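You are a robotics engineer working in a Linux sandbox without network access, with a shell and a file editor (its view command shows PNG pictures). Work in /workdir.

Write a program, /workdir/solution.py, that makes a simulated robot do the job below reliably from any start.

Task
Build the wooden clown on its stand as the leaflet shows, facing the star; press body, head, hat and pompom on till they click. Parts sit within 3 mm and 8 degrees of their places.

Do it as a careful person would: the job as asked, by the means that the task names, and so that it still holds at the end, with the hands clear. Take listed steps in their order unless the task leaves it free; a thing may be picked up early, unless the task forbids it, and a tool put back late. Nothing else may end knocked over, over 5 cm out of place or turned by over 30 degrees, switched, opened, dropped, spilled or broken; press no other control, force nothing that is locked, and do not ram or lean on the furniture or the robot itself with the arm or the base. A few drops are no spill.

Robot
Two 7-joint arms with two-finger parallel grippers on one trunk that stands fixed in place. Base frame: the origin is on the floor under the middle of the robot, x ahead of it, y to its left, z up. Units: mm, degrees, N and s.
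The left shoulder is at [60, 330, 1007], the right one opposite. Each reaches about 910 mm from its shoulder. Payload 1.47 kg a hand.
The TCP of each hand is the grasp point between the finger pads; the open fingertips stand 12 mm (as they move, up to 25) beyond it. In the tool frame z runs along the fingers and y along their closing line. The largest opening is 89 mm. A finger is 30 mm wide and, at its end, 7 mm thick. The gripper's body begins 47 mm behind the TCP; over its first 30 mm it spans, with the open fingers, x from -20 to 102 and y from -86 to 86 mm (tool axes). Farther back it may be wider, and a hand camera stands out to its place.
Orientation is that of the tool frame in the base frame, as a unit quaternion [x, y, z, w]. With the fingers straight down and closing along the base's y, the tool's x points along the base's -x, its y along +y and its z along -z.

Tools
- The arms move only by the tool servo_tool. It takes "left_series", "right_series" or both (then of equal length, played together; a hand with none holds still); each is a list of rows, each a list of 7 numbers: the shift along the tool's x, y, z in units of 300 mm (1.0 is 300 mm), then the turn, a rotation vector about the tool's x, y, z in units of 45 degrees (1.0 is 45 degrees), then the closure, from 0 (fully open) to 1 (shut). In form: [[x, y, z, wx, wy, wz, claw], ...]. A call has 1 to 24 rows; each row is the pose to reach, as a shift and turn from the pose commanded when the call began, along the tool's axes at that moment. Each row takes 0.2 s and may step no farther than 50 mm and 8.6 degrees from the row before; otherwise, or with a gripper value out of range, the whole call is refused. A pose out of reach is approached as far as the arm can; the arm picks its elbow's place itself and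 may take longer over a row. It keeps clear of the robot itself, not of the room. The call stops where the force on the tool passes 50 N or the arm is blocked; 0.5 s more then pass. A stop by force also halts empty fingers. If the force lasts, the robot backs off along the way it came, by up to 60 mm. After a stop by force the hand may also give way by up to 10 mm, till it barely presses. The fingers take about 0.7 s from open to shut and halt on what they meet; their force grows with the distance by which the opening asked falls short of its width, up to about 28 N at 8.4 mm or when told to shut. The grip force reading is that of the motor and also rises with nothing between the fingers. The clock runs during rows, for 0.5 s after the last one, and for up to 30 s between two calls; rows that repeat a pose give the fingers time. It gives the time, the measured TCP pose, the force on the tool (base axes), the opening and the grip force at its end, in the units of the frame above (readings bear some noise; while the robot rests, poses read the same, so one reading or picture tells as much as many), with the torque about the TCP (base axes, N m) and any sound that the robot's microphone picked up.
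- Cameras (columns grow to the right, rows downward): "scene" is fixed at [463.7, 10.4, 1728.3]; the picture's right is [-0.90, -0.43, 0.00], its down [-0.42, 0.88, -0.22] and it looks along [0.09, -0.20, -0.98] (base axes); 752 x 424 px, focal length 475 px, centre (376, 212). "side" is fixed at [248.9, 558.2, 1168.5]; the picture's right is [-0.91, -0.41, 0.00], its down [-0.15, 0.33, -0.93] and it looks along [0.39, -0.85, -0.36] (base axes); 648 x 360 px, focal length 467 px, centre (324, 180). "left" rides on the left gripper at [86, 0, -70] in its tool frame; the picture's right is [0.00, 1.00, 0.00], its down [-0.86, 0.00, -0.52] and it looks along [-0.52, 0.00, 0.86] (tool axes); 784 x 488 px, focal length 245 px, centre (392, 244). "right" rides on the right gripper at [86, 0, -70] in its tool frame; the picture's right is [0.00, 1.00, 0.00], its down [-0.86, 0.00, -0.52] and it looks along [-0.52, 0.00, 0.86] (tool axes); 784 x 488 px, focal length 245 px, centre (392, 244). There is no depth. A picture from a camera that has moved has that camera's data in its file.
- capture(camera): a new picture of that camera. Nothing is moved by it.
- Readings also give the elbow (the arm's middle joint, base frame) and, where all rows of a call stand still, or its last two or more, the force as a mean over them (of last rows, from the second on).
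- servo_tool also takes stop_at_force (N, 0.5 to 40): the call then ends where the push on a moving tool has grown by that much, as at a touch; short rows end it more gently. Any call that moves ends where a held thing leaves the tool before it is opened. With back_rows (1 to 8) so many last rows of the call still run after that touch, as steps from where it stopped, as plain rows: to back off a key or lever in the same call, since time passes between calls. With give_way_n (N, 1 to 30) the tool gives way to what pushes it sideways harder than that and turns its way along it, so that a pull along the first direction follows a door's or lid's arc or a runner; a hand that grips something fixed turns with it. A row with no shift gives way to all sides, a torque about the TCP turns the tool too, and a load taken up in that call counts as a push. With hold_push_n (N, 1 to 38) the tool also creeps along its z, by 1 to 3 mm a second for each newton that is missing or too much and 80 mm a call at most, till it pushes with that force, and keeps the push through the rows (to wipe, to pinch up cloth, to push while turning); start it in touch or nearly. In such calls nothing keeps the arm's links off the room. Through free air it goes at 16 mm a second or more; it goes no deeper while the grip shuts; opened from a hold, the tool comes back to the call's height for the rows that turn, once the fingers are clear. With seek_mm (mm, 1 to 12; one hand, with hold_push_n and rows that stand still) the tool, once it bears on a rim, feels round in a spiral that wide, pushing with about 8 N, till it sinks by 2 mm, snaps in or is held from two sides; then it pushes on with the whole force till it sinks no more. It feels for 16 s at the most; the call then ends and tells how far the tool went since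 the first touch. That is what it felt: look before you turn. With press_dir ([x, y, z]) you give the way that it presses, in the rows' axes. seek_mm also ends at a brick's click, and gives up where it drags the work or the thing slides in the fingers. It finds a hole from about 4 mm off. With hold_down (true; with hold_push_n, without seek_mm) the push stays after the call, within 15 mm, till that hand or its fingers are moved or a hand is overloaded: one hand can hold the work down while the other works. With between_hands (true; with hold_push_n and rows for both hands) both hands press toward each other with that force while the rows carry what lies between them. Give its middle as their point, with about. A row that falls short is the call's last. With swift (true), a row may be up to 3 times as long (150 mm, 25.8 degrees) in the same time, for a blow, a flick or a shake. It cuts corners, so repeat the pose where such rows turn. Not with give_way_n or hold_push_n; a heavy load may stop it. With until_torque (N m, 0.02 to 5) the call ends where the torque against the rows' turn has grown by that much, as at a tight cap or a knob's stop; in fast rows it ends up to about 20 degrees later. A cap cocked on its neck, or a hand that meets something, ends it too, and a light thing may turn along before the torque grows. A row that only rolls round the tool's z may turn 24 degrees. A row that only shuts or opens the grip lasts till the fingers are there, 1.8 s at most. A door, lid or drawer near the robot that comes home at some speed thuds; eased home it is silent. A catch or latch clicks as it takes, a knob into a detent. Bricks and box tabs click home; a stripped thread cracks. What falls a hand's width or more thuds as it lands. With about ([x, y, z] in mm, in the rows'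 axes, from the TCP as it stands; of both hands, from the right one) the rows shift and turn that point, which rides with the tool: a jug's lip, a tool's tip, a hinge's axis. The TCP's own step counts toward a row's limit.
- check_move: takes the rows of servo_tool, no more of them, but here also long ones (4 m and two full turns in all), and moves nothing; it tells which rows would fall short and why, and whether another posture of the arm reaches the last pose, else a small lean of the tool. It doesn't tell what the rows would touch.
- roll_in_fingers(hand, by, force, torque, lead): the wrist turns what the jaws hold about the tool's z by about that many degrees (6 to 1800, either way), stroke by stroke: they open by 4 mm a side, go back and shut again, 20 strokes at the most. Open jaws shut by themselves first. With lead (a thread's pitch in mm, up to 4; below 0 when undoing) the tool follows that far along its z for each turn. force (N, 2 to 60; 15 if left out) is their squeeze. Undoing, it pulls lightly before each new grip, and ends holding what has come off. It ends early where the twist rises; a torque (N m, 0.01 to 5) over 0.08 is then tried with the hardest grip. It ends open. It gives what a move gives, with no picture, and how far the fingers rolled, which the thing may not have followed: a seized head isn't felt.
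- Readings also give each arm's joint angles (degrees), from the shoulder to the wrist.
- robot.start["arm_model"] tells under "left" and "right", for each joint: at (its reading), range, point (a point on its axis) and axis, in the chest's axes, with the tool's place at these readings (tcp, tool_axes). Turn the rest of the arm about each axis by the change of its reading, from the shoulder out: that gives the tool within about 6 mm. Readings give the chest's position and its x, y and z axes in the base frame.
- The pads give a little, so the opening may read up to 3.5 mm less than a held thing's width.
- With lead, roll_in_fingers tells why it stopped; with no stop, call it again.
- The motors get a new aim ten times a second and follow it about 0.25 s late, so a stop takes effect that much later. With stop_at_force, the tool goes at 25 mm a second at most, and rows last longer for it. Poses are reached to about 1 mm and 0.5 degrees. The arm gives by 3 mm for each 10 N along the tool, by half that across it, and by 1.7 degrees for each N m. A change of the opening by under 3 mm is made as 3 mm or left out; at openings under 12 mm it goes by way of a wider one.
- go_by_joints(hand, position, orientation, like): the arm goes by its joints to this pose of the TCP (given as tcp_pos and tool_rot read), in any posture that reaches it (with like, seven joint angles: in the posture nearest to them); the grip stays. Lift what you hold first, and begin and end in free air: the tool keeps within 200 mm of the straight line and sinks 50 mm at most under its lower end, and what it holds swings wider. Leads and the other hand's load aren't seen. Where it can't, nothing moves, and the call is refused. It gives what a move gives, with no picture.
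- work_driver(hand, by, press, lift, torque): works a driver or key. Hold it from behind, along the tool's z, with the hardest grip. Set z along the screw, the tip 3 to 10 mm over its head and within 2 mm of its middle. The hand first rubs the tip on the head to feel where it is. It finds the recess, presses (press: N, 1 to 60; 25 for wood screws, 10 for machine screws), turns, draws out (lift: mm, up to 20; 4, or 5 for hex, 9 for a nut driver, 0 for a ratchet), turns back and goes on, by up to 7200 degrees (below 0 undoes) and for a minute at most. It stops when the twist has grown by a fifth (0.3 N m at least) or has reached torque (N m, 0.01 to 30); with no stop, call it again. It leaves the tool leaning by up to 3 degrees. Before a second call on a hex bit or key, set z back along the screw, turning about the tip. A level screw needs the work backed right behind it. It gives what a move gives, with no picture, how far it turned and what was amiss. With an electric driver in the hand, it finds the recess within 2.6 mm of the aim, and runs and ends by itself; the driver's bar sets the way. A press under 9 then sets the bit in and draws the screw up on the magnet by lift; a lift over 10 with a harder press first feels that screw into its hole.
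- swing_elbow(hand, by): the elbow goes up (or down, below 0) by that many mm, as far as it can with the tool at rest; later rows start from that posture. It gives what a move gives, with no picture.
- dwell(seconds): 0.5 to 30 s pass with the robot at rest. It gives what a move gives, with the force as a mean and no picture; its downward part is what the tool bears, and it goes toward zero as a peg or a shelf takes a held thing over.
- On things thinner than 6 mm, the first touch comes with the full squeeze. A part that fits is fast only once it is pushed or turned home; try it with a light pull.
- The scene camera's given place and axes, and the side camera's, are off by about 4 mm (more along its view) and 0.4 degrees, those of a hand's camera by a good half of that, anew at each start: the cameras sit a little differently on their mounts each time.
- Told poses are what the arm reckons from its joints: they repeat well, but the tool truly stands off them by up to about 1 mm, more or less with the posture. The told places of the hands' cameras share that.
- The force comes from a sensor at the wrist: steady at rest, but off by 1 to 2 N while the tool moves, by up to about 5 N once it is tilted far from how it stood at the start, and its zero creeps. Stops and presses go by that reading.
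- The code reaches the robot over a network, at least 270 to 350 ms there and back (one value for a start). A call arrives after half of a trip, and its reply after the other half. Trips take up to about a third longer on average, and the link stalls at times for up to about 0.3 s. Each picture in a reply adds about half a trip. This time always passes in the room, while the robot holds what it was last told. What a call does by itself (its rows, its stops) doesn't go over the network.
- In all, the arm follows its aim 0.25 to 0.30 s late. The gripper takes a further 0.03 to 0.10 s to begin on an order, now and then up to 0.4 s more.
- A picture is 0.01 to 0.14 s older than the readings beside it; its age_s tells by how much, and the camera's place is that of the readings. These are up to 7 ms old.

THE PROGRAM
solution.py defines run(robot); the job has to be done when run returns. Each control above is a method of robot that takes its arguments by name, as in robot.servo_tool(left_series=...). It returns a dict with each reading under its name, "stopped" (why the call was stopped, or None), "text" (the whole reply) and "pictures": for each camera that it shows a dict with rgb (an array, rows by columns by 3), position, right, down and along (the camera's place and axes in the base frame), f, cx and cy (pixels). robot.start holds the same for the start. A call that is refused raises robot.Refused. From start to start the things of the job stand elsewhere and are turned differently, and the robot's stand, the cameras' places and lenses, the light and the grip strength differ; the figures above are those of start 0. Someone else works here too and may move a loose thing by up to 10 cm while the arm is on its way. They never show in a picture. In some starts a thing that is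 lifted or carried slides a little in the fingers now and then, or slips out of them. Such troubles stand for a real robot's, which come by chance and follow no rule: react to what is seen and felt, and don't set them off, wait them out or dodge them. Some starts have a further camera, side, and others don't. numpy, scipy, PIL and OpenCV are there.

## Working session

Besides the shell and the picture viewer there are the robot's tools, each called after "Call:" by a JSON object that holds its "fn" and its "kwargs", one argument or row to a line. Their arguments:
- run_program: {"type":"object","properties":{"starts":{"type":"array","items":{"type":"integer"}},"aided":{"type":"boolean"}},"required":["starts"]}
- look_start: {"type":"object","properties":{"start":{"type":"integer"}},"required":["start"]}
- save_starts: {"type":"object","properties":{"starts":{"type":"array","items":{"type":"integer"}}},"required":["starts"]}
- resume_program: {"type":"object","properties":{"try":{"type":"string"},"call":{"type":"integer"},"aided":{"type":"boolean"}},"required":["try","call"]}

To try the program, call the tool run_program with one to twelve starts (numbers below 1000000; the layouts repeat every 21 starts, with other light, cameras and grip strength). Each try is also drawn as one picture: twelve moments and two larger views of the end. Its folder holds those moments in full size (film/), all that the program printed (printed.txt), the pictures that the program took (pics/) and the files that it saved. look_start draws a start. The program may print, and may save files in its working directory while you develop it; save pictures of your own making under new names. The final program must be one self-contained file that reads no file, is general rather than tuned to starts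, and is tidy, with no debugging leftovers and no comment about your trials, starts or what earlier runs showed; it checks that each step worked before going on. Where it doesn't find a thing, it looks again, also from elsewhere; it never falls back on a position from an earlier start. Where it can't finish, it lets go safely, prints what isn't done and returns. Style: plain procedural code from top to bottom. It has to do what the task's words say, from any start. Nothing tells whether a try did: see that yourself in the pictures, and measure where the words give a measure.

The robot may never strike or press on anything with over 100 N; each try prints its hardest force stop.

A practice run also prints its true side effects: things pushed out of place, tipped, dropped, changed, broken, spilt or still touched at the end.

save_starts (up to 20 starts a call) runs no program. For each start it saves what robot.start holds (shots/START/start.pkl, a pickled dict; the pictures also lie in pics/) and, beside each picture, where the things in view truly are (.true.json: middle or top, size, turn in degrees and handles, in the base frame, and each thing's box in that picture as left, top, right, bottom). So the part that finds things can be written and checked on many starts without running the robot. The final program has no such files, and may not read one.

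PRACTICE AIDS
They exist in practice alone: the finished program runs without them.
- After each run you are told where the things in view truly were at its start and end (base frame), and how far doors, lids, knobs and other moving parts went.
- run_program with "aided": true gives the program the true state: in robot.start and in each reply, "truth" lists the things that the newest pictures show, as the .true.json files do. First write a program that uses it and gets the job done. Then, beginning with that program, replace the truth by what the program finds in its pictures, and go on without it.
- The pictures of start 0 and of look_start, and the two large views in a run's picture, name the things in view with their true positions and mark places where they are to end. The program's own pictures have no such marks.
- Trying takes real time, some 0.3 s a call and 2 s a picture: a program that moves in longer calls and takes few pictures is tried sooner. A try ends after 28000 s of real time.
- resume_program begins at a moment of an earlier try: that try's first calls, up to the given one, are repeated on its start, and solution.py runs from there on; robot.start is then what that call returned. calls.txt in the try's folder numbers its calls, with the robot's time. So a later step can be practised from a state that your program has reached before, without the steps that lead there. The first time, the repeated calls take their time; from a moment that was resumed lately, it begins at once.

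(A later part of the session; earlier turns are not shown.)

Call:
{"fn": "run_program", "kwargs": {
  "starts": [0,3,4,5,7,12],
  "aided": true
}}

```text
start 0: the program ran to its end; ended at 1662 s after 1004 calls; force stops 0; side effects: none; picture: runs/014_start0/film.png
truly, at the start (base frame, mm): doll stand middle [660.0, -175.0, 777.0], turned -168.0 degrees; clown shoe middle [775.0, -90.0, 747.0], turned 135.0 degrees; ankle frill middle [559.0, -165.0, 744.0], turned 176.0 degrees; striped leg bead middle [650.0, 77.0, 752.0], turned -154.0 degrees; clown arm middle [504.0, -75.0, 745.0], turned -81.0 degrees; clown shoe middle [739.0, -407.0, 747.0], turned 143.0 degrees; ankle frill middle [565.0, -252.0, 744.0], turned 79.0 degrees; striped leg bead middle [513.0, -242.0, 752.0], turned -79.0 degrees; clown arm middle [568.0, 100.0, 745.0], turned 151.0 degrees; neck ruff middle [546.0, -413.0, 744.0], turned -92.0 degrees; yarn hair ring middle [740.0, -287.0, 744.0], turned -79.0 degrees; wooden balloon middle [725.0, 17.0, 801.0], turned -90.0 degrees; clown body middle [677.0, -62.0, 759.0], turned 81.0 degrees; clown head middle [631.0, -269.0, 756.0], turned 119.0 degrees; clown hat middle [541.0, -330.0, 756.0], turned 13.0 degrees; pompom middle [663.0, -442.0, 748.0], turned -4.0 degrees
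truly, at the end (base frame, mm): doll stand middle [658.0, -179.0, 777.0], turned -168.0 degrees; clown shoe middle [641.0, -173.0, 760.0], turned -168.0 degrees; ankle frill middle [643.0, -182.0, 771.0], turned -122.0 degrees; striped leg bead middle [644.0, -182.0, 787.0], turned 165.0 degrees; clown arm middle [695.0, -170.0, 840.0], turned 15.0 degrees; clown shoe middle [671.0, -166.0, 760.0], turned -169.0 degrees; ankle frill middle [673.0, -177.0, 771.0], turned 50.0 degrees; striped leg bead middle [673.0, -177.0, 787.0], turned 72.0 degrees; clown arm middle [621.0, -187.0, 840.0], turned -167.0 degrees; neck ruff middle [658.0, -179.0, 857.0], turned 90.0 degrees; yarn hair ring middle [659.0, -179.0, 906.0], turned -131.0 degrees; wooden balloon middle [725.0, 17.0, 801.0], turned -90.0 degrees; clown body middle [658.0, -179.0, 837.0], turned -168.0 degrees; clown head middle [658.0, -176.0, 891.0], turned -168.0 degrees; clown hat middle [659.0, -179.0, 927.0], turned 19.0 degrees; pompom middle [663.0, -442.0, 748.0], turned -4.0 degrees
the left arm was stopped on its way
the pompom is nowhere to be seen
the pompom is nowhere to be seen
not done: the balloon is not mounted
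not done: the pompom is not mounted
the clown is not finished

start 3: the program ran to its end; ended at 1384 s after 809 calls; force stops 0; side effects: none; picture: runs/014_start3/film.png
truly, at the start (base frame, mm): doll stand middle [700.0, -95.0, 777.0], turned -90.0 degrees; clown shoe middle [631.0, -101.0, 747.0], turned 0.0 degrees; ankle frill middle [499.0, -104.0, 744.0], turned 89.0 degrees; striped leg bead middle [550.0, -195.0, 752.0], turned 173.0 degrees; clown arm middle [573.0, 175.0, 745.0], turned 116.0 degrees; clown shoe middle [777.0, 5.0, 747.0], turned 13.0 degrees; ankle frill middle [790.0, -111.0, 744.0], turned 124.0 degrees; striped leg bead middle [698.0, -230.0, 752.0], turned 25.0 degrees; clown arm middle [610.0, 106.0, 747.0], turned -3.0 degrees; neck ruff middle [688.0, -403.0, 744.0], turned -39.0 degrees; yarn hair ring middle [759.0, -294.0, 744.0], turned -136.0 degrees; wooden balloon middle [725.0, 67.0, 801.0], turned -90.0 degrees; clown body middle [571.0, -117.0, 759.0], turned 178.0 degrees; clown head middle [776.0, -229.0, 756.0], turned -41.0 degrees; clown hat middle [616.0, -296.0, 756.0], turned -162.0 degrees; pompom middle [764.0, -372.0, 748.0], turned 48.0 degrees
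truly, at the end (base frame, mm): doll stand middle [701.0, -98.0, 777.0], turned -90.0 degrees; clown shoe middle [692.0, -84.0, 760.0], turned -89.0 degrees; ankle frill middle [702.0, -113.0, 771.0], turned -150.0 degrees; striped leg bead middle [702.0, -113.0, 787.0], turned -172.0 degrees; clown arm middle [702.0, -61.0, 840.0], turned 88.0 degrees; clown shoe middle [691.0, -114.0, 760.0], turned -89.0 degrees; ankle frill middle [702.0, -83.0, 771.0], turned -134.0 degrees; striped leg bead middle [702.0, -84.0, 787.0], turned 66.0 degrees; clown arm middle [701.0, -136.0, 840.0], turned -91.0 degrees; neck ruff middle [702.0, -99.0, 857.0], turned 103.0 degrees; yarn hair ring middle [759.0, -294.0, 744.0], turned -136.0 degrees; wooden balloon middle [725.0, 67.0, 801.0], turned -90.0 degrees; clown body middle [701.0, -98.0, 837.0], turned -90.0 degrees; clown head middle [820.0, -164.0, 756.0], turned -12.0 degrees; clown hat middle [616.0, -296.0, 756.0], turned -162.0 degrees; pompom middle [764.0, -372.0, 748.0], turned 48.0 degrees
no hand can grip the shoe where it is
no hand can grip the shoe where it is
no hand can grip the shoe where it is
no hand can grip the shoe where it is
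the shoe has slid in the fingers
the shoe missed its peg
the left arm does not arrive
the left arm was stopped on its way
the left arm was stopped on its way
the left arm was stopped on its way
the body has slid in the fingers
the arm has slid in the fingers
the arm has slid in the fingers
the arm has slid in the fingers
the head is not where it was
not done: the balloon is not mounted
not done: the head is not mounted
not done: the hair is not mounted
not done: the hat is not mounted
not done: the pompom is not mounted
the clown is not finished

start 4: the program ran to its end; ended at 735 s after 530 calls; force stops 0; side effects: clown leg is still touched; picture: runs/014_start4/film.png
truly, at the start (base frame, mm): doll stand middle [698.0, -105.0, 777.0], turned 173.0 degrees; clown shoe middle [524.0, 100.0, 747.0], turned 141.0 degrees; ankle frill middle [537.0, -43.0, 744.0], turned -142.0 degrees; striped leg bead middle [692.0, 136.0, 752.0], turned -63.0 degrees; clown arm middle [759.0, 50.0, 750.0], turned -176.0 degrees; clown shoe middle [829.0, -401.0, 747.0], turned 166.0 degrees; ankle frill middle [581.0, -315.0, 744.0], turned 121.0 degrees; striped leg bead middle [569.0, 165.0, 752.0], turned 154.0 degrees; clown arm middle [636.0, -38.0, 750.0], turned 73.0 degrees; neck ruff middle [539.0, -379.0, 744.0], turned -173.0 degrees; yarn hair ring middle [551.0, -180.0, 744.0], turned 29.0 degrees; wooden balloon middle [725.0, 67.0, 801.0], turned -90.0 degrees; clown body middle [674.0, -209.0, 759.0], turned 86.0 degrees; clown head middle [765.0, -288.0, 756.0], turned -108.0 degrees; clown hat middle [658.0, -382.0, 756.0], turned -40.0 degrees; pompom middle [796.0, -59.0, 748.0], turned 101.0 degrees
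truly, at the end (base frame, mm): doll stand middle [696.0, -104.0, 777.0], turned 172.0 degrees; clown shoe middle [713.0, -96.0, 760.0], turned 173.0 degrees; ankle frill middle [681.0, -103.0, 771.0], turned 78.0 degrees; striped leg bead middle [681.0, -102.0, 841.0], turned -107.0 degrees; clown arm middle [759.0, 50.0, 750.0], turned -176.0 degrees; clown shoe middle [683.0, -93.0, 760.0], turned 172.0 degrees; ankle frill middle [711.0, -106.0, 771.0], turned 71.0 degrees; striped leg bead middle [569.0, 165.0, 752.0], turned 154.0 degrees; clown arm middle [636.0, -38.0, 750.0], turned 73.0 degrees; neck ruff middle [539.0, -379.0, 744.0], turned -173.0 degrees; yarn hair ring middle [551.0, -180.0, 744.0], turned 29.0 degrees; wooden balloon middle [725.0, 67.0, 801.0], turned -90.0 degrees; clown body middle [674.0, -209.0, 759.0], turned 86.0 degrees; clown head middle [765.0, -288.0, 756.0], turned -108.0 degrees; clown hat middle [658.0, -382.0, 756.0], turned -40.0 degrees; pompom middle [796.0, -59.0, 748.0], turned 101.0 degrees
the left arm was stopped on its way
the shoe has slid in the fingers
the left arm was stopped on its way
the left arm does not arrive
the left arm was stopped on its way
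the left arm was stopped on its way
the left arm was stopped on its way
the left arm was stopped on its way
the left arm was stopped on its way
the left arm was stopped on its way
the left arm was stopped on its way
the left arm was stopped on its way
the left arm was stopped on its way
the left arm was stopped on its way
the left arm was stopped on its way
the left arm was stopped on its way
the left arm was stopped on its way
not done: the balloon is not mounted
not done: the body is not mounted
not done: the head is not mounted
not done: the ruff is not mounted
not done: the hair is not mounted
not done: the hat is not mounted
not done: the arm is not mounted
not done: the arm is not mounted
not done: the bead is not mounted
not done: the bead is not mounted
not done: the pompom is not mounted
the clown is not finished

start 5: the program ran to its end; ended at 1031 s after 604 calls; force stops 0; side effects: none; picture: runs/014_start5/film.png
truly, at the start (base frame, mm): doll stand middle [669.0, -18.0, 777.0], turned -80.0 degrees; clown shoe middle [545.0, -324.0, 747.0], turned 89.0 degrees; ankle frill middle [781.0, -59.0, 744.0], turned -60.0 degrees; striped leg bead middle [673.0, 180.0, 752.0], turned -120.0 degrees; clown arm middle [569.0, 57.0, 750.0], turned 125.0 degrees; clown shoe middle [797.0, -199.0, 747.0], turned 175.0 degrees; ankle frill middle [743.0, -185.0, 744.0], turned 81.0 degrees; striped leg bead middle [576.0, 176.0, 752.0], turned 77.0 degrees; clown arm middle [774.0, 105.0, 745.0], turned 171.0 degrees; neck ruff middle [613.0, -143.0, 744.0], turned 21.0 degrees; yarn hair ring middle [566.0, -216.0, 744.0], turned -176.0 degrees; wooden balloon middle [725.0, 117.0, 801.0], turned -90.0 degrees; clown body middle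 [643.0, -296.0, 759.0], turned -94.0 degrees; clown head middle [750.0, -292.0, 756.0], turned -152.0 degrees; clown hat middle [765.0, -110.0, 756.0], turned -74.0 degrees; pompom middle [588.0, 53.0, 748.0], turned 108.0 degrees
truly, at the end (base frame, mm): doll stand middle [668.0, -18.0, 777.0], turned -80.0 degrees; clown shoe middle [655.0, -5.0, 760.0], turned -80.0 degrees; ankle frill middle [665.0, -3.0, 771.0], turned 178.0 degrees; striped leg bead middle [665.0, -3.0, 787.0], turned -66.0 degrees; clown arm middle [674.0, -55.0, 840.0], turned -82.0 degrees; clown shoe middle [661.0, -34.0, 760.0], turned -80.0 degrees; ankle frill middle [671.0, -33.0, 771.0], turned 170.0 degrees; striped leg bead middle [671.0, -33.0, 787.0], turned 65.0 degrees; clown arm middle [774.0, 105.0, 745.0], turned 171.0 degrees; neck ruff middle [613.0, -143.0, 744.0], turned 21.0 degrees; yarn hair ring middle [566.0, -216.0, 744.0], turned -176.0 degrees; wooden balloon middle [725.0, 117.0, 801.0], turned -90.0 degrees; clown body middle [668.0, -18.0, 837.0], turned -80.0 degrees; clown head middle [750.0, -292.0, 756.0], turned -152.0 degrees; clown hat middle [765.0, -110.0, 756.0], turned -74.0 degrees; pompom middle [588.0, 54.0, 748.0], turned 107.0 degrees
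no hand can grip the arm where it is
no hand can grip the arm where it is
no hand can grip the arm where it is
the arm has slid in the fingers
the arm has slid in the fingers
no hand can grip the arm where it is
no hand can grip the arm where it is
no hand can grip the arm where it is
no hand can grip the arm where it is
no hand can grip the arm where it is
no hand can grip the arm where it is
no hand can grip the arm where it is
no hand can grip the arm where it is
no hand can grip the arm where it is
no hand can grip the arm where it is
not done: the balloon is not mounted
not done: the head is not mounted
not done: the ruff is not mounted
not done: the hair is not mounted
not done: the hat is not mounted
not done: the arm is not mounted
not done: the pompom is not mounted
the clown is not finished

start 7: the program ran to its end; ended at 1645 s after 946 calls; force stops 0; side effects: none; picture: runs/014_start7/film.png
truly, at the start (base frame, mm): doll stand middle [631.0, -70.0, 777.0], turned 158.0 degrees; clown shoe middle [518.0, -112.0, 747.0], turned -65.0 degrees; ankle frill middle [632.0, -171.0, 744.0], turned -98.0 degrees; striped leg bead middle [592.0, 30.0, 752.0], turned -10.0 degrees; clown arm middle [530.0, 112.0, 745.0], turned -9.0 degrees; clown shoe middle [768.0, -54.0, 747.0], turned -170.0 degrees; ankle frill middle [755.0, -305.0, 744.0], turned 45.0 degrees; striped leg bead middle [781.0, -168.0, 752.0], turned -26.0 degrees; clown arm middle [639.0, 124.0, 750.0], turned 70.0 degrees; neck ruff middle [527.0, -270.0, 744.0], turned -81.0 degrees; yarn hair ring middle [539.0, -342.0, 744.0], turned -176.0 degrees; wooden balloon middle [725.0, 67.0, 801.0], turned -90.0 degrees; clown body middle [790.0, 21.0, 759.0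], turned -2.0 degrees; clown head middle [606.0, -265.0, 756.0], turned 174.0 degrees; clown hat middle [705.0, -173.0, 756.0], turned 108.0 degrees; pompom middle [715.0, -390.0, 748.0], turned -99.0 degrees
truly, at the end (base frame, mm): doll stand middle [633.0, -67.0, 777.0], turned 157.0 degrees; clown shoe middle [623.0, -52.0, 760.0], turned 157.0 degrees; ankle frill middle [619.0, -61.0, 771.0], turned -128.0 degrees; striped leg bead middle [620.0, -62.0, 787.0], turned -161.0 degrees; clown arm middle [532.0, -201.0, 752.0], turned -179.0 degrees; clown shoe middle [650.0, -64.0, 760.0], turned 156.0 degrees; ankle frill middle [647.0, -73.0, 771.0], turned -28.0 degrees; striped leg bead middle [647.0, -74.0, 787.0], turned 2.0 degrees; clown arm middle [-11.0, -170.0, 56.0], turned -177.0 degrees; neck ruff middle [527.0, -270.0, 744.0], turned -81.0 degrees; yarn hair ring middle [539.0, -342.0, 744.0], turned -176.0 degrees; wooden balloon middle [725.0, 67.0, 801.0], turned -90.0 degrees; clown body middle [633.0, -67.0, 837.0], turned 158.0 degrees; clown head middle [606.0, -265.0, 756.0], turned 174.0 degrees; clown hat middle [705.0, -173.0, 756.0], turned 108.0 degrees; pompom middle [715.0, -390.0, 748.0], turned -99.0 degrees
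the body has slid in the fingers
the arm missed its peg
the arm missed its peg
the arm missed its peg
the arm has slid in the fingers
the arm has slid in the fingers
the arm has slid in the fingers
the arm missed its peg
the arm has slid in the fingers
the arm missed its peg
the arm has slid in the fingers
the arm missed its peg
the left arm was stopped on its way
the left arm was stopped on its way
the arm missed its peg
not done: the balloon is not mounted
not done: the head is not mounted
not done: the ruff is not mounted
not done: the hair is not mounted
not done: the hat is not mounted
not done: the arm is not mounted
not done: the arm is not mounted
not done: the pompom is not mounted
the clown is not finished

start 12: the program ran to its end; ended at 2565 s after 1562 calls; force stops 0; side effects: none; picture: runs/014_start12/film.png
truly, at the start (base frame, mm): doll stand middle [700.0, -145.0, 777.0], turned -90.0 degrees; clown shoe middle [776.0, -308.0, 747.0], turned -132.0 degrees; ankle frill middle [650.0, -52.0, 744.0], turned -60.0 degrees; striped leg bead middle [560.0, 121.0, 752.0], turned -8.0 degrees; clown arm middle [613.0, -110.0, 745.0], turned 32.0 degrees; clown shoe middle [805.0, -83.0, 747.0], turned 122.0 degrees; ankle frill middle [565.0, -444.0, 744.0], turned -180.0 degrees; striped leg bead middle [594.0, -215.0, 752.0], turned -74.0 degrees; clown arm middle [747.0, -229.0, 745.0], turned 134.0 degrees; neck ruff middle [626.0, -293.0, 744.0], turned -80.0 degrees; yarn hair ring middle [798.0, -166.0, 744.0], turned -35.0 degrees; wooden balloon middle [725.0, 17.0, 801.0], turned -90.0 degrees; clown body middle [654.0, -451.0, 759.0], turned -116.0 degrees; clown head middle [560.0, -306.0, 756.0], turned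 2.0 degrees; clown hat middle [573.0, -162.0, 756.0], turned 29.0 degrees; pompom middle [693.0, -51.0, 748.0], turned 95.0 degrees
truly, at the end (base frame, mm): doll stand middle [702.0, -142.0, 777.0], turned -90.0 degrees; clown shoe middle [693.0, -127.0, 760.0], turned -91.0 degrees; ankle frill middle [703.0, -127.0, 771.0], turned -89.0 degrees; striped leg bead middle [703.0, -127.0, 787.0], turned -171.0 degrees; clown arm middle [703.0, -180.0, 840.0], turned -87.0 degrees; clown shoe middle [692.0, -157.0, 760.0], turned -90.0 degrees; ankle frill middle [703.0, -157.0, 771.0], turned -72.0 degrees; striped leg bead middle [702.0, -157.0, 787.0], turned -80.0 degrees; clown arm middle [701.0, -104.0, 840.0], turned 95.0 degrees; neck ruff middle [703.0, -142.0, 857.0], turned -35.0 degrees; yarn hair ring middle [702.0, -142.0, 905.0], turned -166.0 degrees; wooden balloon middle [725.0, 17.0, 801.0], turned -90.0 degrees; clown body middle [702.0, -142.0, 837.0], turned -90.0 degrees; clown head middle [700.0, -140.0, 891.0], turned -138.0 degrees; clown hat middle [703.0, -142.0, 926.0], turned -51.0 degrees; pompom middle [693.0, -51.0, 748.0], turned 95.0 degrees
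the left arm was stopped on its way
the arm has slid in the fingers
the arm has slid in the fingers
the hat missed its peg
the stand is not where it was
the stand is not where it was
the stand is not where it was
the stand is not where it was
the stand is not where it was
the stand is not where it was
the stand is not where it was
the stand is not where it was
the stand is not where it was
the stand is not where it was
not done: the balloon is not mounted
not done: the head has not clicked
not done: the hat is not checked
not done: the pompom is not mounted
the clown is not finished
```

```bash
cd /workdir && cat src/a_head.py src/a_log.py src/g_hands.py
```

```text
"""Builds the wooden clown on its stand.

The hand cameras survey the table and calibrate themselves, and a model of every part is fitted
to the pictures.  Each part is then picked up, passed to the other hand or set down again where
the first grip does not suit its place, lined up over its peg while the free hand watches,
lowered by feel, pressed home if it clicks, and checked.

Units are mm, degrees and N.  A pose is a 4 x 4 matrix in the base frame.
"""
import cv2
import numpy as np
from scipy import ndimage
from scipy.spatial import ConvexHull
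from scipy.spatial.transform import Rotation

HANDS = ('right', 'left')
OTHER = {'right': 'left', 'left': 'right'}
FULL_OPENING = 88.9
UP = np.array([0.0, 0.0, 1.0])
RNG = np.random.default_rng(0)

STEPS = dict(      # the leaflet: each part's seats on the stand (x, y, z, turn), how far its peg goes in, and whose it is
    shoe=dict(seats=((-15, 0, 14, 0), (15, 0, 14, 0)), entry=60, carrier='stand'),
    frill=dict(seats=((-15, 0, 27, 0), (15, 0, 27, 0)), entry=47, carrier='stand'),
    bead=dict(seats=((-15, 0, 35, 0), (15, 0, 35, 0)), entry=39, carrier='stand'),
    body=dict(seats=((0, 0, 59, 0),), entry=15, carrier='stand'),
    arm=dict(seats=((-19, 0, 98.5, 180), (19, 0, 98.5, 0)), entry=9.5, carrier='body'),
    ruff=dict(seats=((0, 0, 112, 0),), entry=23, carrier='body'),
    head=dict(seats=((0, 0, 120, 0),), entry=15, carrier='body'),
    hair=dict(seats=((0, 0, 160, 0),), entry=20, carrier='head'),
    hat=dict(seats=((0, 0, 168, 0),), entry=12, carrier='head'),
    pompom=dict(seats=((0, 0, 194, 0),), entry=7, carrier='hat'),
    balloon=dict(seats=((42, 28, 2, 0),), entry=12, carrier='stand'))
CLICKING = dict(body=(52.8, 8), head=(39.9, 5.8), hat=(25.9, 5), pompom=(16, 0))   # top face and width of the peg on it
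LOOSE = ('shoe', 'frill', 'bead', 'ruff', 'hair', 'balloon')
ROUND = ('frill', 'bead', 'ruff', 'hair', 'hat', 'pompom', 'balloon')
TWO_SIDED = ('frill', 'bead', 'ruff', 'hair')

LINK = {}      # the robot, and how many clicks it has heard
ARMS = {}      # for each hand: its kinematic chain, its readings, its camera and what it holds
ROOM = {}      # table, wall, leaflet and clutter, as surveyed
THINGS = []    # the stand, the rack and the parts, as last seen


# ---------------------------------------------------------------- poses

def frame(position=(0, 0, 0), rotation=np.eye(3)):
    """A pose, or an array of poses, from positions and rotation matrices."""
    position, rotation = np.asarray(position, float), np.asarray(rotation, float)
    pose = np.zeros(np.broadcast_shapes(position.shape[:-1], rotation.shape[:-2]) + (4, 4))
    pose[..., :3, :3], pose[..., :3, 3], pose[..., 3, 3] = rotation, position, 1
    return pose


def turn(axes, *angles):
    """Rotation matrices for successive turns about the moving axes, as in turn('ZY', 90, 45)."""
    angles = np.stack(np.broadcast_arrays(*angles), -1)
    matrices = Rotation.from_euler(axes, angles.reshape(-1, len(axes)), degrees=True).as_matrix()
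    return matrices.reshape(angles.shape[:-1] + (3, 3))


def from_vector(vector):
    return Rotation.from_rotvec(vector, degrees=True).as_matrix()


def to_vector(rotation):
    return Rotation.from_matrix(rotation).as_rotvec(degrees=True)


def invert(pose):
    back = np.swapaxes(pose[..., :3, :3], -1, -2)
    return frame(-(back @ pose[..., :3, 3:])[..., 0], back)


def apply(pose, points):
    """Points (n x 3) carried by a pose, or by each of several poses."""
    return points @ np.swapaxes(pose[..., :3, :3], -1, -2) + pose[..., None, :3, 3]


def shifted(pose, shift):
    return frame(pose[..., :3, 3] + shift, pose[..., :3, :3])


def backed(tools, distance):
    return shifted(tools, -distance * tools[..., :3, 2])


def length(vectors):
    return np.sqrt((np.asarray(vectors) ** 2).sum(-1))


def unit(vectors):
    return vectors / (length(vectors)[..., None] + 1e-12)


def angle_between(a, b):
    return np.degrees(np.arccos(np.clip((unit(a) * unit(b)).sum(-1), -1, 1)))


def heading(vector):
    return np.degrees(np.arctan2(vector[..., 1], vector[..., 0]))


def aim(azimuth, tilt, roll=0.0):
    """Tool axes with the fingers tilted from straight down towards an azimuth; camera uppermost at no roll."""
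    return turn('ZY', azimuth, -np.asarray(tilt)) @ np.diag([1.0, -1.0, -1.0]) @ turn('Z', roll)
import json, time, pickle  # DEV
from PIL import Image  # DEV
np.set_printoptions(precision=1, suppress=True, linewidth=220)  # DEV
DEV = dict(count=0, tag='', t0=time.time())  # DEV
def log(*words): print('[%.0f|%.0f]' % (LINK.get('time', 0), time.process_time()), *words, flush=True, file=DEV.get('out') or DEV.setdefault('out', open('log.txt', 'w')))  # DEV
def remarks(reply): return ' | '.join(l for l in reply['text'].split('\n') if not l.startswith(('left_', 'right_', 'chest', 'time', 'truth')))[:400]  # DEV
def keep(picture, shot):  # DEV
    DEV['count'] += 1  # DEV
    picture['name'] = name = 'p%03d' % DEV['count']  # DEV
    DEV['truth'] = shot.get('truth')  # DEV
    Image.fromarray(picture['raw']).save(name + '.png', compress_level=1)  # DEV
    state = dict(hand=picture['hand'], told=picture['told'], pose=picture['pose'], f=picture['f'], centre=picture['centre'], truth=shot.get('truth'), tag=DEV['tag'], time=LINK['time'],  # DEV
                 arms={h: {k: ARMS[h].get(k) for k in ('pose', 'opening', 'joints', 'mount', 'table', 'grip')} for h in HANDS},  # DEV
                 things=[{k: v for k, v in t.items() if k in ('kind', 'pose', 'seat', 'lost', 'fallen', 'inspected', 'clicked', 'score', 'fault', 'misses')} for t in THINGS], room={k: v for k, v in ROOM.items() if k != 'clutter'}, loads={h: next((i for i, t in enumerate(THINGS) if t is ARMS[h]['load']), None) for h in HANDS})  # DEV
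    pickle.dump(state, open(name + '.pkl', 'wb'))  # DEV
    log('picture', name, picture['hand'], DEV['tag'])  # DEV
KIND = {'doll stand': 'stand', 'clown shoe': 'shoe', 'ankle frill': 'frill', 'striped leg bead': 'bead', 'clown body': 'body', 'clown arm': 'arm', 'neck ruff': 'ruff', 'clown head': 'head', 'yarn hair ring': 'hair', 'clown hat': 'hat', 'pompom': 'pompom', 'wooden balloon': 'balloon'}  # DEV
def true_of(thing):  # DEV
    here = apply(thing['pose'], MODELS[thing['kind']]['box'][None])[0]  # DEV
    return min([t for t in DEV.get('truth') or [] if KIND.get(t['name']) == thing['kind']], key=lambda t: length(here - t['centre']), default=None), here  # DEV
def truth_error(thing):  # DEV
    t, here = true_of(thing)  # DEV
    if t is None: return ''  # DEV
    return '<err %s tilt %.0f/%.0f yaw %.0f>' % (here - t['centre'], angle_between(thing['pose'][:3, 2], UP), t['tilt'], 0 if thing['kind'] in ROUND else (heading(thing['pose'][:3, 0]) - t['yaw'] + 180) % 360 - 180)  # DEV
def true_seat(thing):  # DEV
    t, s = true_of(thing)[0], true_of(the('stand'))[0]  # DEV
    if t is None or s is None: return ''  # DEV
    return '%s size %s tilt %s yaw %.0f' % ((np.array(t['centre']) - np.r_[s['centre'][:2], 740]) @ turn('Z', s['yaw']), t['size'], t['tilt'], (t['yaw'] - s['yaw'] + 180) % 360 - 180)  # DEV
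# ---------------------------------------------------------------- keeping track of things

STAND_LEEWAY = (np.eye(3), (2, 2, 0.3), (0.05, 0.05, 2))
CARRIER_LEEWAY = (np.eye(3), (1.5, 1.5, 1), (0.7, 0.7, 2))
PLACED_LEEWAY = (np.eye(3), (1, 1, 1.5), (2, 2, 8))
PLAIN = ('stand', 'shoe', 'body', 'head', 'arm', 'balloon')     # these show a sharp outline from all sides


def the(kind):
    return next(thing for thing in THINGS if thing['kind'] == kind)


def placed_things():
    return [thing for thing in THINGS if 'seat' in thing]


def is_missing(thing):
    """Whether the last fit showed that a thing is not where it was thought to be."""
    least = 0.55 if thing['kind'] == 'stand' else 0.42 if thing['kind'] in PLAIN else 0.3
    return thing['shown'] >= 25 and thing['support'] < least


def misfit(kind, pose, place):
    """How far a part is off a place: sideways, upward, tilted, and turned about the upright."""
    off = invert(place) @ pose
    if kind in TWO_SIDED and off[2, 2] < 0:
        off = off @ flip(kind)
    return length(off[:2, 3]), off[2, 3], angle_between(off[:3, 2], UP), 0.0 if kind in ROUND else heading(off[:3, 0])


def aligned(kind, place, pose):
    """A place, turned as a round part already is."""
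    if kind not in ROUND:
        return place
    place = place @ flip(kind) if kind in TWO_SIDED and pose[2, 2] < 0 else place
    return place @ frame(rotation=turn('Z', to_vector(place[:3, :3].T @ pose[:3, :3])[2]))


def place_of(kind, seat):
    """Where a seat is now: on what carries it, and turned as the stand has it."""
    stand, carrier = the('stand'), the(STEPS[kind]['carrier'])
    place = stand['pose'] @ seat
    if carrier is not stand:
        place[:3, 3] = (carrier['pose'] @ invert(carrier['seat']) @ seat)[:3, 3]
    return place


def views_of(spot, slopes, things=()):
    """Close pictures of a spot from several sides, each at its own angle from straight down."""
    pictures = []
    for hand in sorted(HANDS, key=lambda hand: length(spot - ARMS[hand]['pivots'][0])):
        if ARMS[hand]['load'] is None and len(pictures) < len(slopes):
            park(OTHER[hand])
            for i, slope in list(enumerate(slopes))[len(pictures):]:
                azimuth = heading(spot - ARMS[hand]['pivots'][0]) + (-45, 45, 0)[i % 3]
                try:
                    pictures.append(watch(hand, spot, aim(azimuth, slope)[:, 2], things, pictures))
                except NoWay:
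                    break
    return pictures


def check_presence(thing, picture):
    """Fits a thing to a new picture, if it is about where it was; else it counts as lost."""
    former = dict(thing)
    axes, shifts, turns = leeway_at_rest(thing)
    leeway = (axes, np.minimum(shifts, (4, 4, 0.4)), np.minimum(turns, (1.5, 1.5, 6)))
    fit([picture], [thing], [leeway], known_things(thing), anchor=picture['hand'])
    moved = length(centre_of(thing) - centre_of(former))
    log('still there?', thing['kind'], 'support %.2f of %d moved' % (thing['support'], thing['shown']), centre_of(thing) - centre_of(former), to_vector(thing['pose'][:3, :3] @ former['pose'][:3, :3].T), truth_error(thing))  # DEV
    if is_missing(thing) or moved > 8:
        thing.update(pose=former['pose'], lost='seat' not in thing, looked=False)
        raise Setback('the %s is not where it was' % thing['kind'])
    if thing['kind'] == 'stand':
        move_stand(former['pose'])


def move_stand(former, but=()):
    """Carries the placed parts along with the stand."""
    for thing in placed_things():
        if all(thing is not other for other in but):
            thing['pose'] = the('stand')['pose'] @ invert(former) @ thing['pose']


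def inspect(part):
    """Looks closely at how a loose part lies."""
    kind = part['kind']
    pictures = views_of(centre_of(part), (62, 62, 62) if kind == 'shoe' else (55, 55), [part])
    part['looked'] = True
    if pictures:
        around = known_things(part)
        rival = look_for(pictures, kind, around, centre_of(part), 25, anywhere=True)
        best = refine(pictures, dict(part), around)
        if rival and rival['score'] > best['score'] + 0.05 * (kind not in LYING):
            best = rival
        if kind in LYING:
            best = best_spin(pictures, best, around, MODELS[kind]['rests'])
        best = settle(pictures, best, around)
        part.update(pose=best['pose'], score=best['score'], lost=best['score'] < SURE[kind] - 0.3)
        log('inspected', kind, 'score %.2f' % best['score'], truth_error(part))  # DEV


def search(thing, pictures, near, reach):
    """Looks for a lost thing in some pictures, and closer at a doubtful find; tells whether it is found."""
    kind, former = thing['kind'], thing['pose']
    around = [other for other in known_things(thing) if kind != 'stand' or 'seat' not in other]
    finds = []
    for anywhere in (False, True)[:1 + (kind != 'stand')]:
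        finds += filter(None, [look_for(pictures, kind, around, near, reach, anywhere, 10)])
        if finds and finds[0]['score'] > SURE[kind] and not thing.get('fallen'):
            break
    finds.sort(key=lambda find: -find['score'] - 0.05 * (find['pose'][2, 2] > 0.999))
    for i, find in enumerate(finds):
        fresh = i == 0 or length(centre_of(find) - centre_of(finds[0])) > 25
        if SURE[kind] - 0.55 < find['score'] < SURE[kind] and kind != 'stand' and fresh:
            THINGS.append(find)
            try:
                inspect(find)
            finally:
                THINGS.pop()
        if fresh and find['score'] > SURE[kind] - (0.3 if kind == 'stand' else 0.2):
            log('found again', kind, centre_of(find), 'score %.2f' % find['score'], truth_error(find))  # DEV
            thing.update(pose=find['pose'], score=find['score'], lost=False, looked=find.get('looked', False))
            if 'seat' in thing and misfit(kind, thing['pose'], place_of(kind, thing['seat']))[0] > 4:
                del thing['seat']
            if kind == 'stand' and former is not None:
                move_stand(former)
            return True
    return False


def find_again(thing):
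    """Looks for a lost thing: near where it was, keeping above wherever it may be now, then all over the table."""
    clutter = ROOM['clutter']
    try:
        if thing['pose'] is not None:
            spot = centre_of(thing) * [1, 1, 0] + (ROOM['top'] + 10) * UP
            tall = points_of([thing] + placed_things() * (thing['kind'] == 'stand'))[:, 2].max()
            lid = spot + np.mgrid[-130:131:13, -130:131:13, 0:1].reshape(3, -1).T
            lid[:, 2] = ROOM['top'] + 45 if thing.get('fallen') else tall
            ROOM['clutter'] = np.r_[clutter, lid[length(lid[:, :2] - spot[:2]) < 135]]
            pictures = views_of(spot * [1, 1, 0] + (lid[0, 2] + 30) * UP, (25, 25, 10))
            ROOM['clutter'] = clutter
            if search(thing, pictures, spot, 190):
                return
        for hand in HANDS:
            put_away(hand)
        if not search(thing, sweep(HANDS), np.zeros(3), np.inf):
            thing.update(lost='seat' not in thing, searches=thing.get('searches', 0) + 1)
            raise Setback('the %s is nowhere to be seen' % thing['kind'])
    finally:
        if not thing['lost']:
            clutter = clutter[distance_to(MODELS[thing['kind']]['core'], apply(invert(thing['pose']), clutter)) > 12]
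        ROOM['clutter'] = clutter


def hold_leeway(hand, snug=True):
    """How far a held part may be off: snugly as it was gripped, or after sliding along the pads."""
    return (ARMS[hand]['pose'][:3, :3], *(((1.2, 0.5, 1.0), (1.2, 1.2, 1.2)) if snug else ((3, 0.5, 3), (4, 8, 4))))


def slid_pose(hand, pictures):
    """Of the poses to which a held part may have slid or rolled, the one that best agrees with the pictures."""
    arm, count = ARMS[hand], 400
    kind, grips = arm['load']['kind'], arm['grip'][None]
    pads, spine = frame((fingertip(arm['opening']) - 6) * UP), frame(8 * UP)
< truncated lines 301-409 >
...free = arm['force']
    for _ in range(4):
        before = arm['pose'][:3, 3]
        stopped = glide(hand, [goal], stride, stop_at_force=force)['stopped']
        short = (goal - arm['pose'])[:3, 3]
        if not stopped or length(arm['pose'][:3, 3] - before) < 1.5:
            break
    if not stopped and length(short) > 1.2 and (free - arm['force']) @ unit(short) > 1.5:
        glide(hand, [shifted(arm['pose'], -0.8 * short)])
    return length(short)


def press(hand):
    """Pushes straight down, harder and harder, until a click is heard or the hand slides; then eases off."""
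    arm, clicks = ARMS[hand], LINK['clicks']
    start, free, asked = arm['pose'][:3, 3], arm['force'], np.zeros(3)
    for _ in range(24):
        step = -2.2 * UP + 0.3 * (arm['force'] - free) * [1, 1, 0]
        if glide(hand, [shifted(arm['pose'], step)], rest=1)['stopped']:
            return
        asked += step
        if LINK['clicks'] > clicks or start[2] - arm['pose'][2, 3] > 5.5 or (arm['force'] - free)[2] > 43:
            break
    log('pressed', 'F', arm['force'] - free, 'moved', arm['pose'][:3, 3] - start, 'asked', asked, 'CLICK' * (LINK['clicks'] > clicks))  # DEV
    glide(hand, [shifted(arm['pose'], 0.92 * (arm['pose'][:3, 3] - start - asked))], 6)


def roomy_opening(tool, width, obstacles):
    """The widest useful opening that leaves the fingers as much room as a narrow one."""
    openings = [min(width + extra, FULL_OPENING) for extra in (PLAY, 14, 22)]
    gaps = [min(hand_gap(np.array([tool, backed(tool, 20)]), opening, obstacles, 5).min(),
                room_gap(apply(tool, hand_points(opening))).min() + 3) for opening in openings]
    return [opening for opening, gap in zip(openings, gaps) if gap >= min(gaps[0], 4)][-1]


def reach_for(part, move):
    """Brings the open hand before a part and looks; gives the tool's pose for the grip."""
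    hand, former = move['hand'], move['place']
    tool, part['pose'] = former @ move['grip'], former
    park(OTHER[hand])
    go_to_open(hand, tool, move['posture'], roomy_opening(tool, move['width'], obstacles_besides(part)))
    check_presence(part, snapshot(hand))
    change = part['pose'] @ invert(former)
    pads = backed(tool, 5 - fingertip(move['width']))[:3, 3]
    swing = turn('Z', 0 if part['kind'] in ROUND else to_vector(change[:3, :3])[2])
    return frame(apply(change, pads[None])[0] * [1, 1, 0] + pads * UP, swing) @ shifted(tool, -pads)


def go_to_open(hand, tool, posture, opening):
    """Brings a hand with some opening to where it comes in from; it travels with the narrower opening."""
    if opening < ARMS[hand]['opening']:
        set_opening(hand, opening)
    go_to(hand, backed(tool, BACK_OFF), posture)
    if opening > ARMS[hand]['opening'] + 1:
        set_opening(hand, opening)


def come_in(hand, tool):
    """Comes in along the fingers; tells whether they got there."""
    glide(hand, [backed(tool, BACK_OFF - 12)])
    short = feel_to(hand, tool)
    if 1.0 < short < 4:
        glide(hand, [shifted(ARMS[hand]['pose'], UP)])
    return short < 4


def take_hold(hand, part, tool, width):
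    arm = ARMS[hand]
    start = arm['pose']
    if come_in(hand, tool):
        set_opening(hand, 0)
        log('gripped', part['kind'], 'opening', arm['opening'], 'of', width)  # DEV
        if max(EMPTY, width - 14) < arm['opening'] < width + 5:
            across = arm['pose'][:3, 1]
            part['pose'] = shifted(part['pose'], across * (across @ (arm['pose'] - tool)[:3, 3]))
            arm.update(load=part, grip=invert(arm['pose']) @ part['pose'], width=width)
            return
        set_opening(hand, max(width, arm['opening']) + PLAY)
    glide(hand, [start])
    part.update(misses=part.get('misses', 0) + 1, looked=False, fallen=True)
    raise Setback('the %s hand got no hold of the %s' % (hand, part['kind']))


def let_go(hand):
    """Opens the fingers a little and backs off along them."""
    arm = ARMS[hand]
    arm['load'] = None
    set_opening(hand, max(arm['width'], arm['opening']) + PLAY)
    glide(hand, [backed(arm['pose'], BACK_OFF)], 10)


def put_away(hand):
    """Lowers what a hand holds onto a free spot of the table, however it lies in the fingers."""
    arm = ARMS[hand]
    part = arm['load']
    if part is None:
        return
    park(OTHER[hand])
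    for spot in free_spots(part, 6):
        azimuth, height = heading(spot - arm['pivots'][0]), 45 + 2 * MODELS[part['kind']]['radius']
        tools = frame(spot + (ROOM['top'] + height) * UP, aim(azimuth, np.array([10, 30, 45])))
        joints, reached = inverse(hand, tools)
        try:
            if reached.any():
                travel(hand, joints[reached.argmax()])
                break
        except NoWay:
            continue
    feel_to(hand, shifted(arm['pose'], (ROOM['top'] + 12 - arm['pose'][2, 3]) * UP), 3)
    let_go(hand)
    part.update(lost=True, fallen=True)


def pick(part, move):
    hand = move['hand']
    take_hold(hand, part, reach_for(part, move), move['width'])
    way = part['pose'][:3, 2] if part['kind'] == 'balloon' and part['pose'][2, 2] > 0.9 else UP
    glide(hand, [shifted(ARMS[hand]['pose'], LIFT * way)], 8)
    check_hold(hand, [snapshot(hand)])


def set_down(part, move):
    hand = move['hand']
    arm = ARMS[hand]
    park(OTHER[hand])
    go_to(hand, shifted(move['place'] @ invert(arm['grip']), LIFT * UP), move['posture'])
    check_hold(hand, [snapshot(hand)])
    tool = move['place'] @ invert(arm['grip'])
    tool = shifted(tool, max(0, 1 - room_gap(apply(tool, hand_points(arm['opening']))).min()) * UP)
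    glide(hand, [shifted(tool, 15 * UP)])
    feel_to(hand, shifted(tool, -UP), 4, 3)
    let_go(hand)
    part.update(pose=move['place'], looked=False, fallen=abs(move['place'][2, 2]) < 0.999)
    check_presence(part, snapshot(hand))


def meeting_place(part, move):
    """A pose of the part, low over a free stretch of table, at which both hands can hold it; with their postures."""
    taker, giver = move['hand'], OTHER[move['hand']]
    grips = {giver: invert(ARMS[giver]['grip']), taker: move['grip']}
    widths = {giver: ARMS[giver]['width'], taker: move['width']}
    across = unit(grips['right'][:3, 2] - grips['left'][:3, 2])
    count, obstacles = 1500, obstacles_besides(part)
    axes = (from_vector(RNG.normal(0, 22, (count, 3)) * [1, 0, 1]) @ turn('Y', RNG.uniform(0, 360, count))
            @ Rotation.align_vectors([0, 1, 0], across)[0].as_matrix())
    spots = RNG.uniform((ROOM['front'] + 50, -300, 60), (700, 150, 230), (count, 3)) + ROOM['top'] * UP
    places = frame(spots - axes @ MODELS[part['kind']]['middle'], axes)
    flat = obstacles[thin_out(obstacles * [1, 1, 0], 12), :2]
    costs = ((spots[:, 2] - ROOM['top']) / 50 + np.maximum(0, 600 - spots[:, 0]) / 40
             + np.maximum(0, 60 - length(spots[:, None, :2] - flat).min(1)) / 30)
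    live, postures = np.arange(count), {hand: np.zeros((count, 7)) for hand in HANDS}
    for hand in HANDS:
        tools = places[live] @ grips[hand]
        cost, postures[hand][live] = rate(hand, tools, np.full(len(live), widths[hand]), obstacles, 0, alone=True)
        costs[live] += cost + np.where(hand_gap(tools, widths[hand], obstacles, 30) > 25, 0, np.inf)
        live = live[np.isfinite(costs[live])]
    if len(live):
        live = live[arm_gaps('right', postures['right'][live], obstacles, postures['left'][live]) > 15]
    if not len(live):
        raise Setback('the hands find no place to meet')
    best = live[costs[live].argmin()]
    log('meeting', spots[best], 'cost %.1f' % costs[best], len(live), 'tools', [(places[best] @ grips[h])[:3, 2] for h in HANDS])  # DEV
    return places[best], {hand: postures[hand][best] for hand in HANDS}


def pass_over(part, move):
    taker, giver = move['hand'], OTHER[move['hand']]
    place, postures = meeting_place(part, move)
    park(taker)
    travel(giver, postures[giver])
    fingers = hand_points(ARMS[giver]['width'] + PLAY)
    tool = part['pose'] @ move['grip']
    go_to_open(taker, tool, postures[taker], roomy_opening(tool, move['width'], apply(ARMS[giver]['pose'], fingers)))
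    pictures = [snapshot(hand) for hand in HANDS]
    check_hold(giver, pictures)
    if hand_gap((part['pose'] @ move['grip'])[None], ARMS[taker]['opening'], apply(ARMS[giver]['pose'], fingers))[0] < 0:
        raise Setback('the fingers are in the way of each other')
    seen = refine(pictures, dict(part), known_things(part), (3, 2, 2), taker, (np.eye(3), (3, 3, 3), (1, 1, 1)))
    ARMS[giver]['load'], part['pose'] = None, seen['pose']
    try:
        take_hold(taker, part, seen['pose'] @ move['grip'], move['width'])
    except Setback:
        ARMS[giver]['load'] = part
        raise
    let_go(giver)
    check_hold(taker, [snapshot(hand) for hand in HANDS])


def side_views(hand, part, spot, coming):
    """Pictures of a held part and the peg at a spot, taken from two sides by the free hand."""
    pictures, carrier = [], the(STEPS[part['kind']]['carrier'])
    for side in (-35, 35):
        ideal = aim(heading(spot - ARMS[hand]['pivots'][0]) + side, 70)[:, 2]
        try:
            pictures.append(watch(hand, spot + 5 * UP, ideal, [part, carrier], pictures, coming))
        except NoWay:
            break
    return pictures


def line_up(hand, part, seat, pictures):
    """Brings a held part just over its peg, looking again after each correction; gives the tool's pose at the seat."""
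    arm, kind = ARMS[hand], part['kind']
    watching = bool(pictures)
    for _ in range(4):
        pictures = pictures + [snapshot(hand)]
        check_hold(hand, pictures)
        tool = aligned(kind, measure_seat(part, seat, pictures, hand), part['pose']) @ invert(arm['grip'])
        above = shifted(tool, (STEPS[kind]['entry'] + 4) * UP)
        shift, swing = (above - arm['pose'])[:3, 3], length(to_vector(above[:3, :3] @ arm['pose'][:3, :3].T))
        log('  line up: shift', shift, 'swing %.1f' % swing)  # DEV
        glide(hand, [shifted(above, 4 * UP)] * int(length(shift[:2]) > 2 or swing > 5) + [above], 10)
        if length((arm['pose'] - above)[:2, 3]) > 0.3:
            glide(hand, [above])
        if length(shift) < 2 and swing < 4:
            break
        pictures = [snapshot(OTHER[hand])] if watching else []
    return tool


def lower_onto(hand, part, seat, tool, drop):
    """Slides a held part down its peg, to a height of drop over its seat, and makes sure that it is on."""
    arm, kind = ARMS[hand], part['kind']
    entry = STEPS[kind]['entry']
    tool = shifted(tool, RNG.normal(0, min(0.4 * part.get('misses', 0), 1), 3) * [1, 1, 0])
    if feel_to(hand, shifted(tool, max(drop, entry - 7) * UP), 4, 1.5) < 4.5:
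        feel_to(hand, shifted(tool, drop * UP), 6, 4)
    for _ in range(3):
        pictures = [snapshot(each) for each in HANDS]
        measure_hold(hand, pictures)
        place = measure_seat(part, seat, pictures, hand)
        side, height, tilt, spin = misfit(kind, part['pose'], place)
        log('descended', kind, 'side %.1f height %.1f of %.0f tilt %.1f spin %.1f' % (side, height, drop, tilt, spin), 'hand', (arm['pose'] - tool)[:3, 3], 'F', arm['force'])  # DEV
        if side > 3.5 or height > entry - 2.5 or tilt > 25:
            break
        middle, upright = centre_of(part) if kind in ROUND else part['pose'][:3, 3], aligned(kind, place, part['pose'])
        swing = upright[:3, :3] @ part['pose'][:3, :3].T if tilt > 4 else turn('Z', -spin)
        goal = frame(middle, swing) @ shifted(arm['pose'], -middle)
        if tilt > 4 or abs(spin) > 1.5:
            feel_to(hand, goal)
        if height < drop + 3 or feel_to(hand, shifted(goal, (drop - height) * UP), 8, 3) < 2:
            return
    else:
        if kind != 'shoe' or height < 25:
            return
    glide(hand, [shifted(arm['pose'], (tool[2, 3] + entry + HOVER - arm['pose'][2, 3]) * UP)], 6)
    part['misses'] = part.get('misses', 0) + 1
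    if part['misses'] % 3 == 0:
        put_away(hand)
    raise Setback('the %s missed its peg' % kind)


def mount(part, move):
    hand, stand, kind = move['hand'], the('stand'), part['kind']
    arm, entry, clicks = ARMS[hand], STEPS[kind]['entry'], LINK['clicks']
    seat = min(free_seats(kind), key=lambda seat: misfit(kind, move['place'], place_of(kind, seat))[0])
    drop = max(0, misfit(kind, move['place'], place_of(kind, seat))[1])
    tool = move['place'] @ invert(arm['grip'])
    coming = inverse(hand, np.array([tool, backed(tool, BACK_OFF)]), move['posture'], 14)[0]
    park(OTHER[hand])
    try:
        go_to(hand, shifted(tool, (entry - drop + HOVER) * UP), move['posture'])
        check_presence(stand, snapshot(hand))
        pictures = side_views(OTHER[hand], part, place_of(kind, seat)[:3, 3] + entry * UP, coming)
        lower_onto(hand, part, seat, line_up(hand, part, seat, pictures), drop)
        if DEV.get('peg press'): clicks += 1  # DEV
        if kind in CLICKING and LINK['clicks'] == clicks:
            press(hand)
        let_go(hand)
    finally:
        if not holder_of(part) and misfit(kind, part['pose'], place_of(kind, seat))[0] < 8:    # let go, or slipped out
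            part.update(seat=seat, pose=place_of(kind, seat), clicked=LINK['clicks'] > clicks, lost=False,
                        fault='is not checked')
    judge_seat(part, [snapshot(hand), snapshot(OTHER[hand])])


def straighten(part, place):
    """Takes a placed part again, and turns it and pushes it to where it belongs."""
    kind = part['kind']
    move = plan_touch(part, *grips_for(part), aligned(kind, place, part['pose']))
    hand = move['hand']
    take_hold(hand, part, reach_for(part, move), move['width'])
    goal = aligned(kind, place, part['pose']) @ invert(ARMS[hand]['grip'])
    feel_to(hand, shifted(goal, max(0, misfit(kind, part['pose'], place)[1]) * UP), 8, 2)
    feel_to(hand, goal, 8, 2)
    let_go(hand)
    part['pose'] = place


def press_home(part, place):
    """Presses on the top of a placed part with the fingertips, which hold its peg between them."""
    move = plan_touch(part, *pressing_grips(part['kind']), part['pose'])
    hand, clicks = move['hand'], LINK['clicks']
    ARMS[hand]['width'] = move['width']
    if come_in(hand, reach_for(part, move)):
        set_opening(hand, 0)
        press(hand)
    let_go(hand)
    part.update(pose=place, clicked=LINK['clicks'] > clicks, misses=part.get('misses', 0) + 1)


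def put_right(part):
    """Takes a closer look at a placed part that seems faulty, and mends what this shows."""
    pictures = views_of(centre_of(part), (68, 55), [part])
    place = judge_seat(part, pictures) if pictures else part['pose']
    if part['fault']:
        part['corrections'] = part.get('corrections', 0) + 1
    if part['fault'] == 'is off its peg':
        part.update(lost=True, fallen=True)
    elif part['fault'] == 'has not clicked':
        press_home(part, place)
    elif part['fault'] == 'sits askew':
        straighten(part, place)
```

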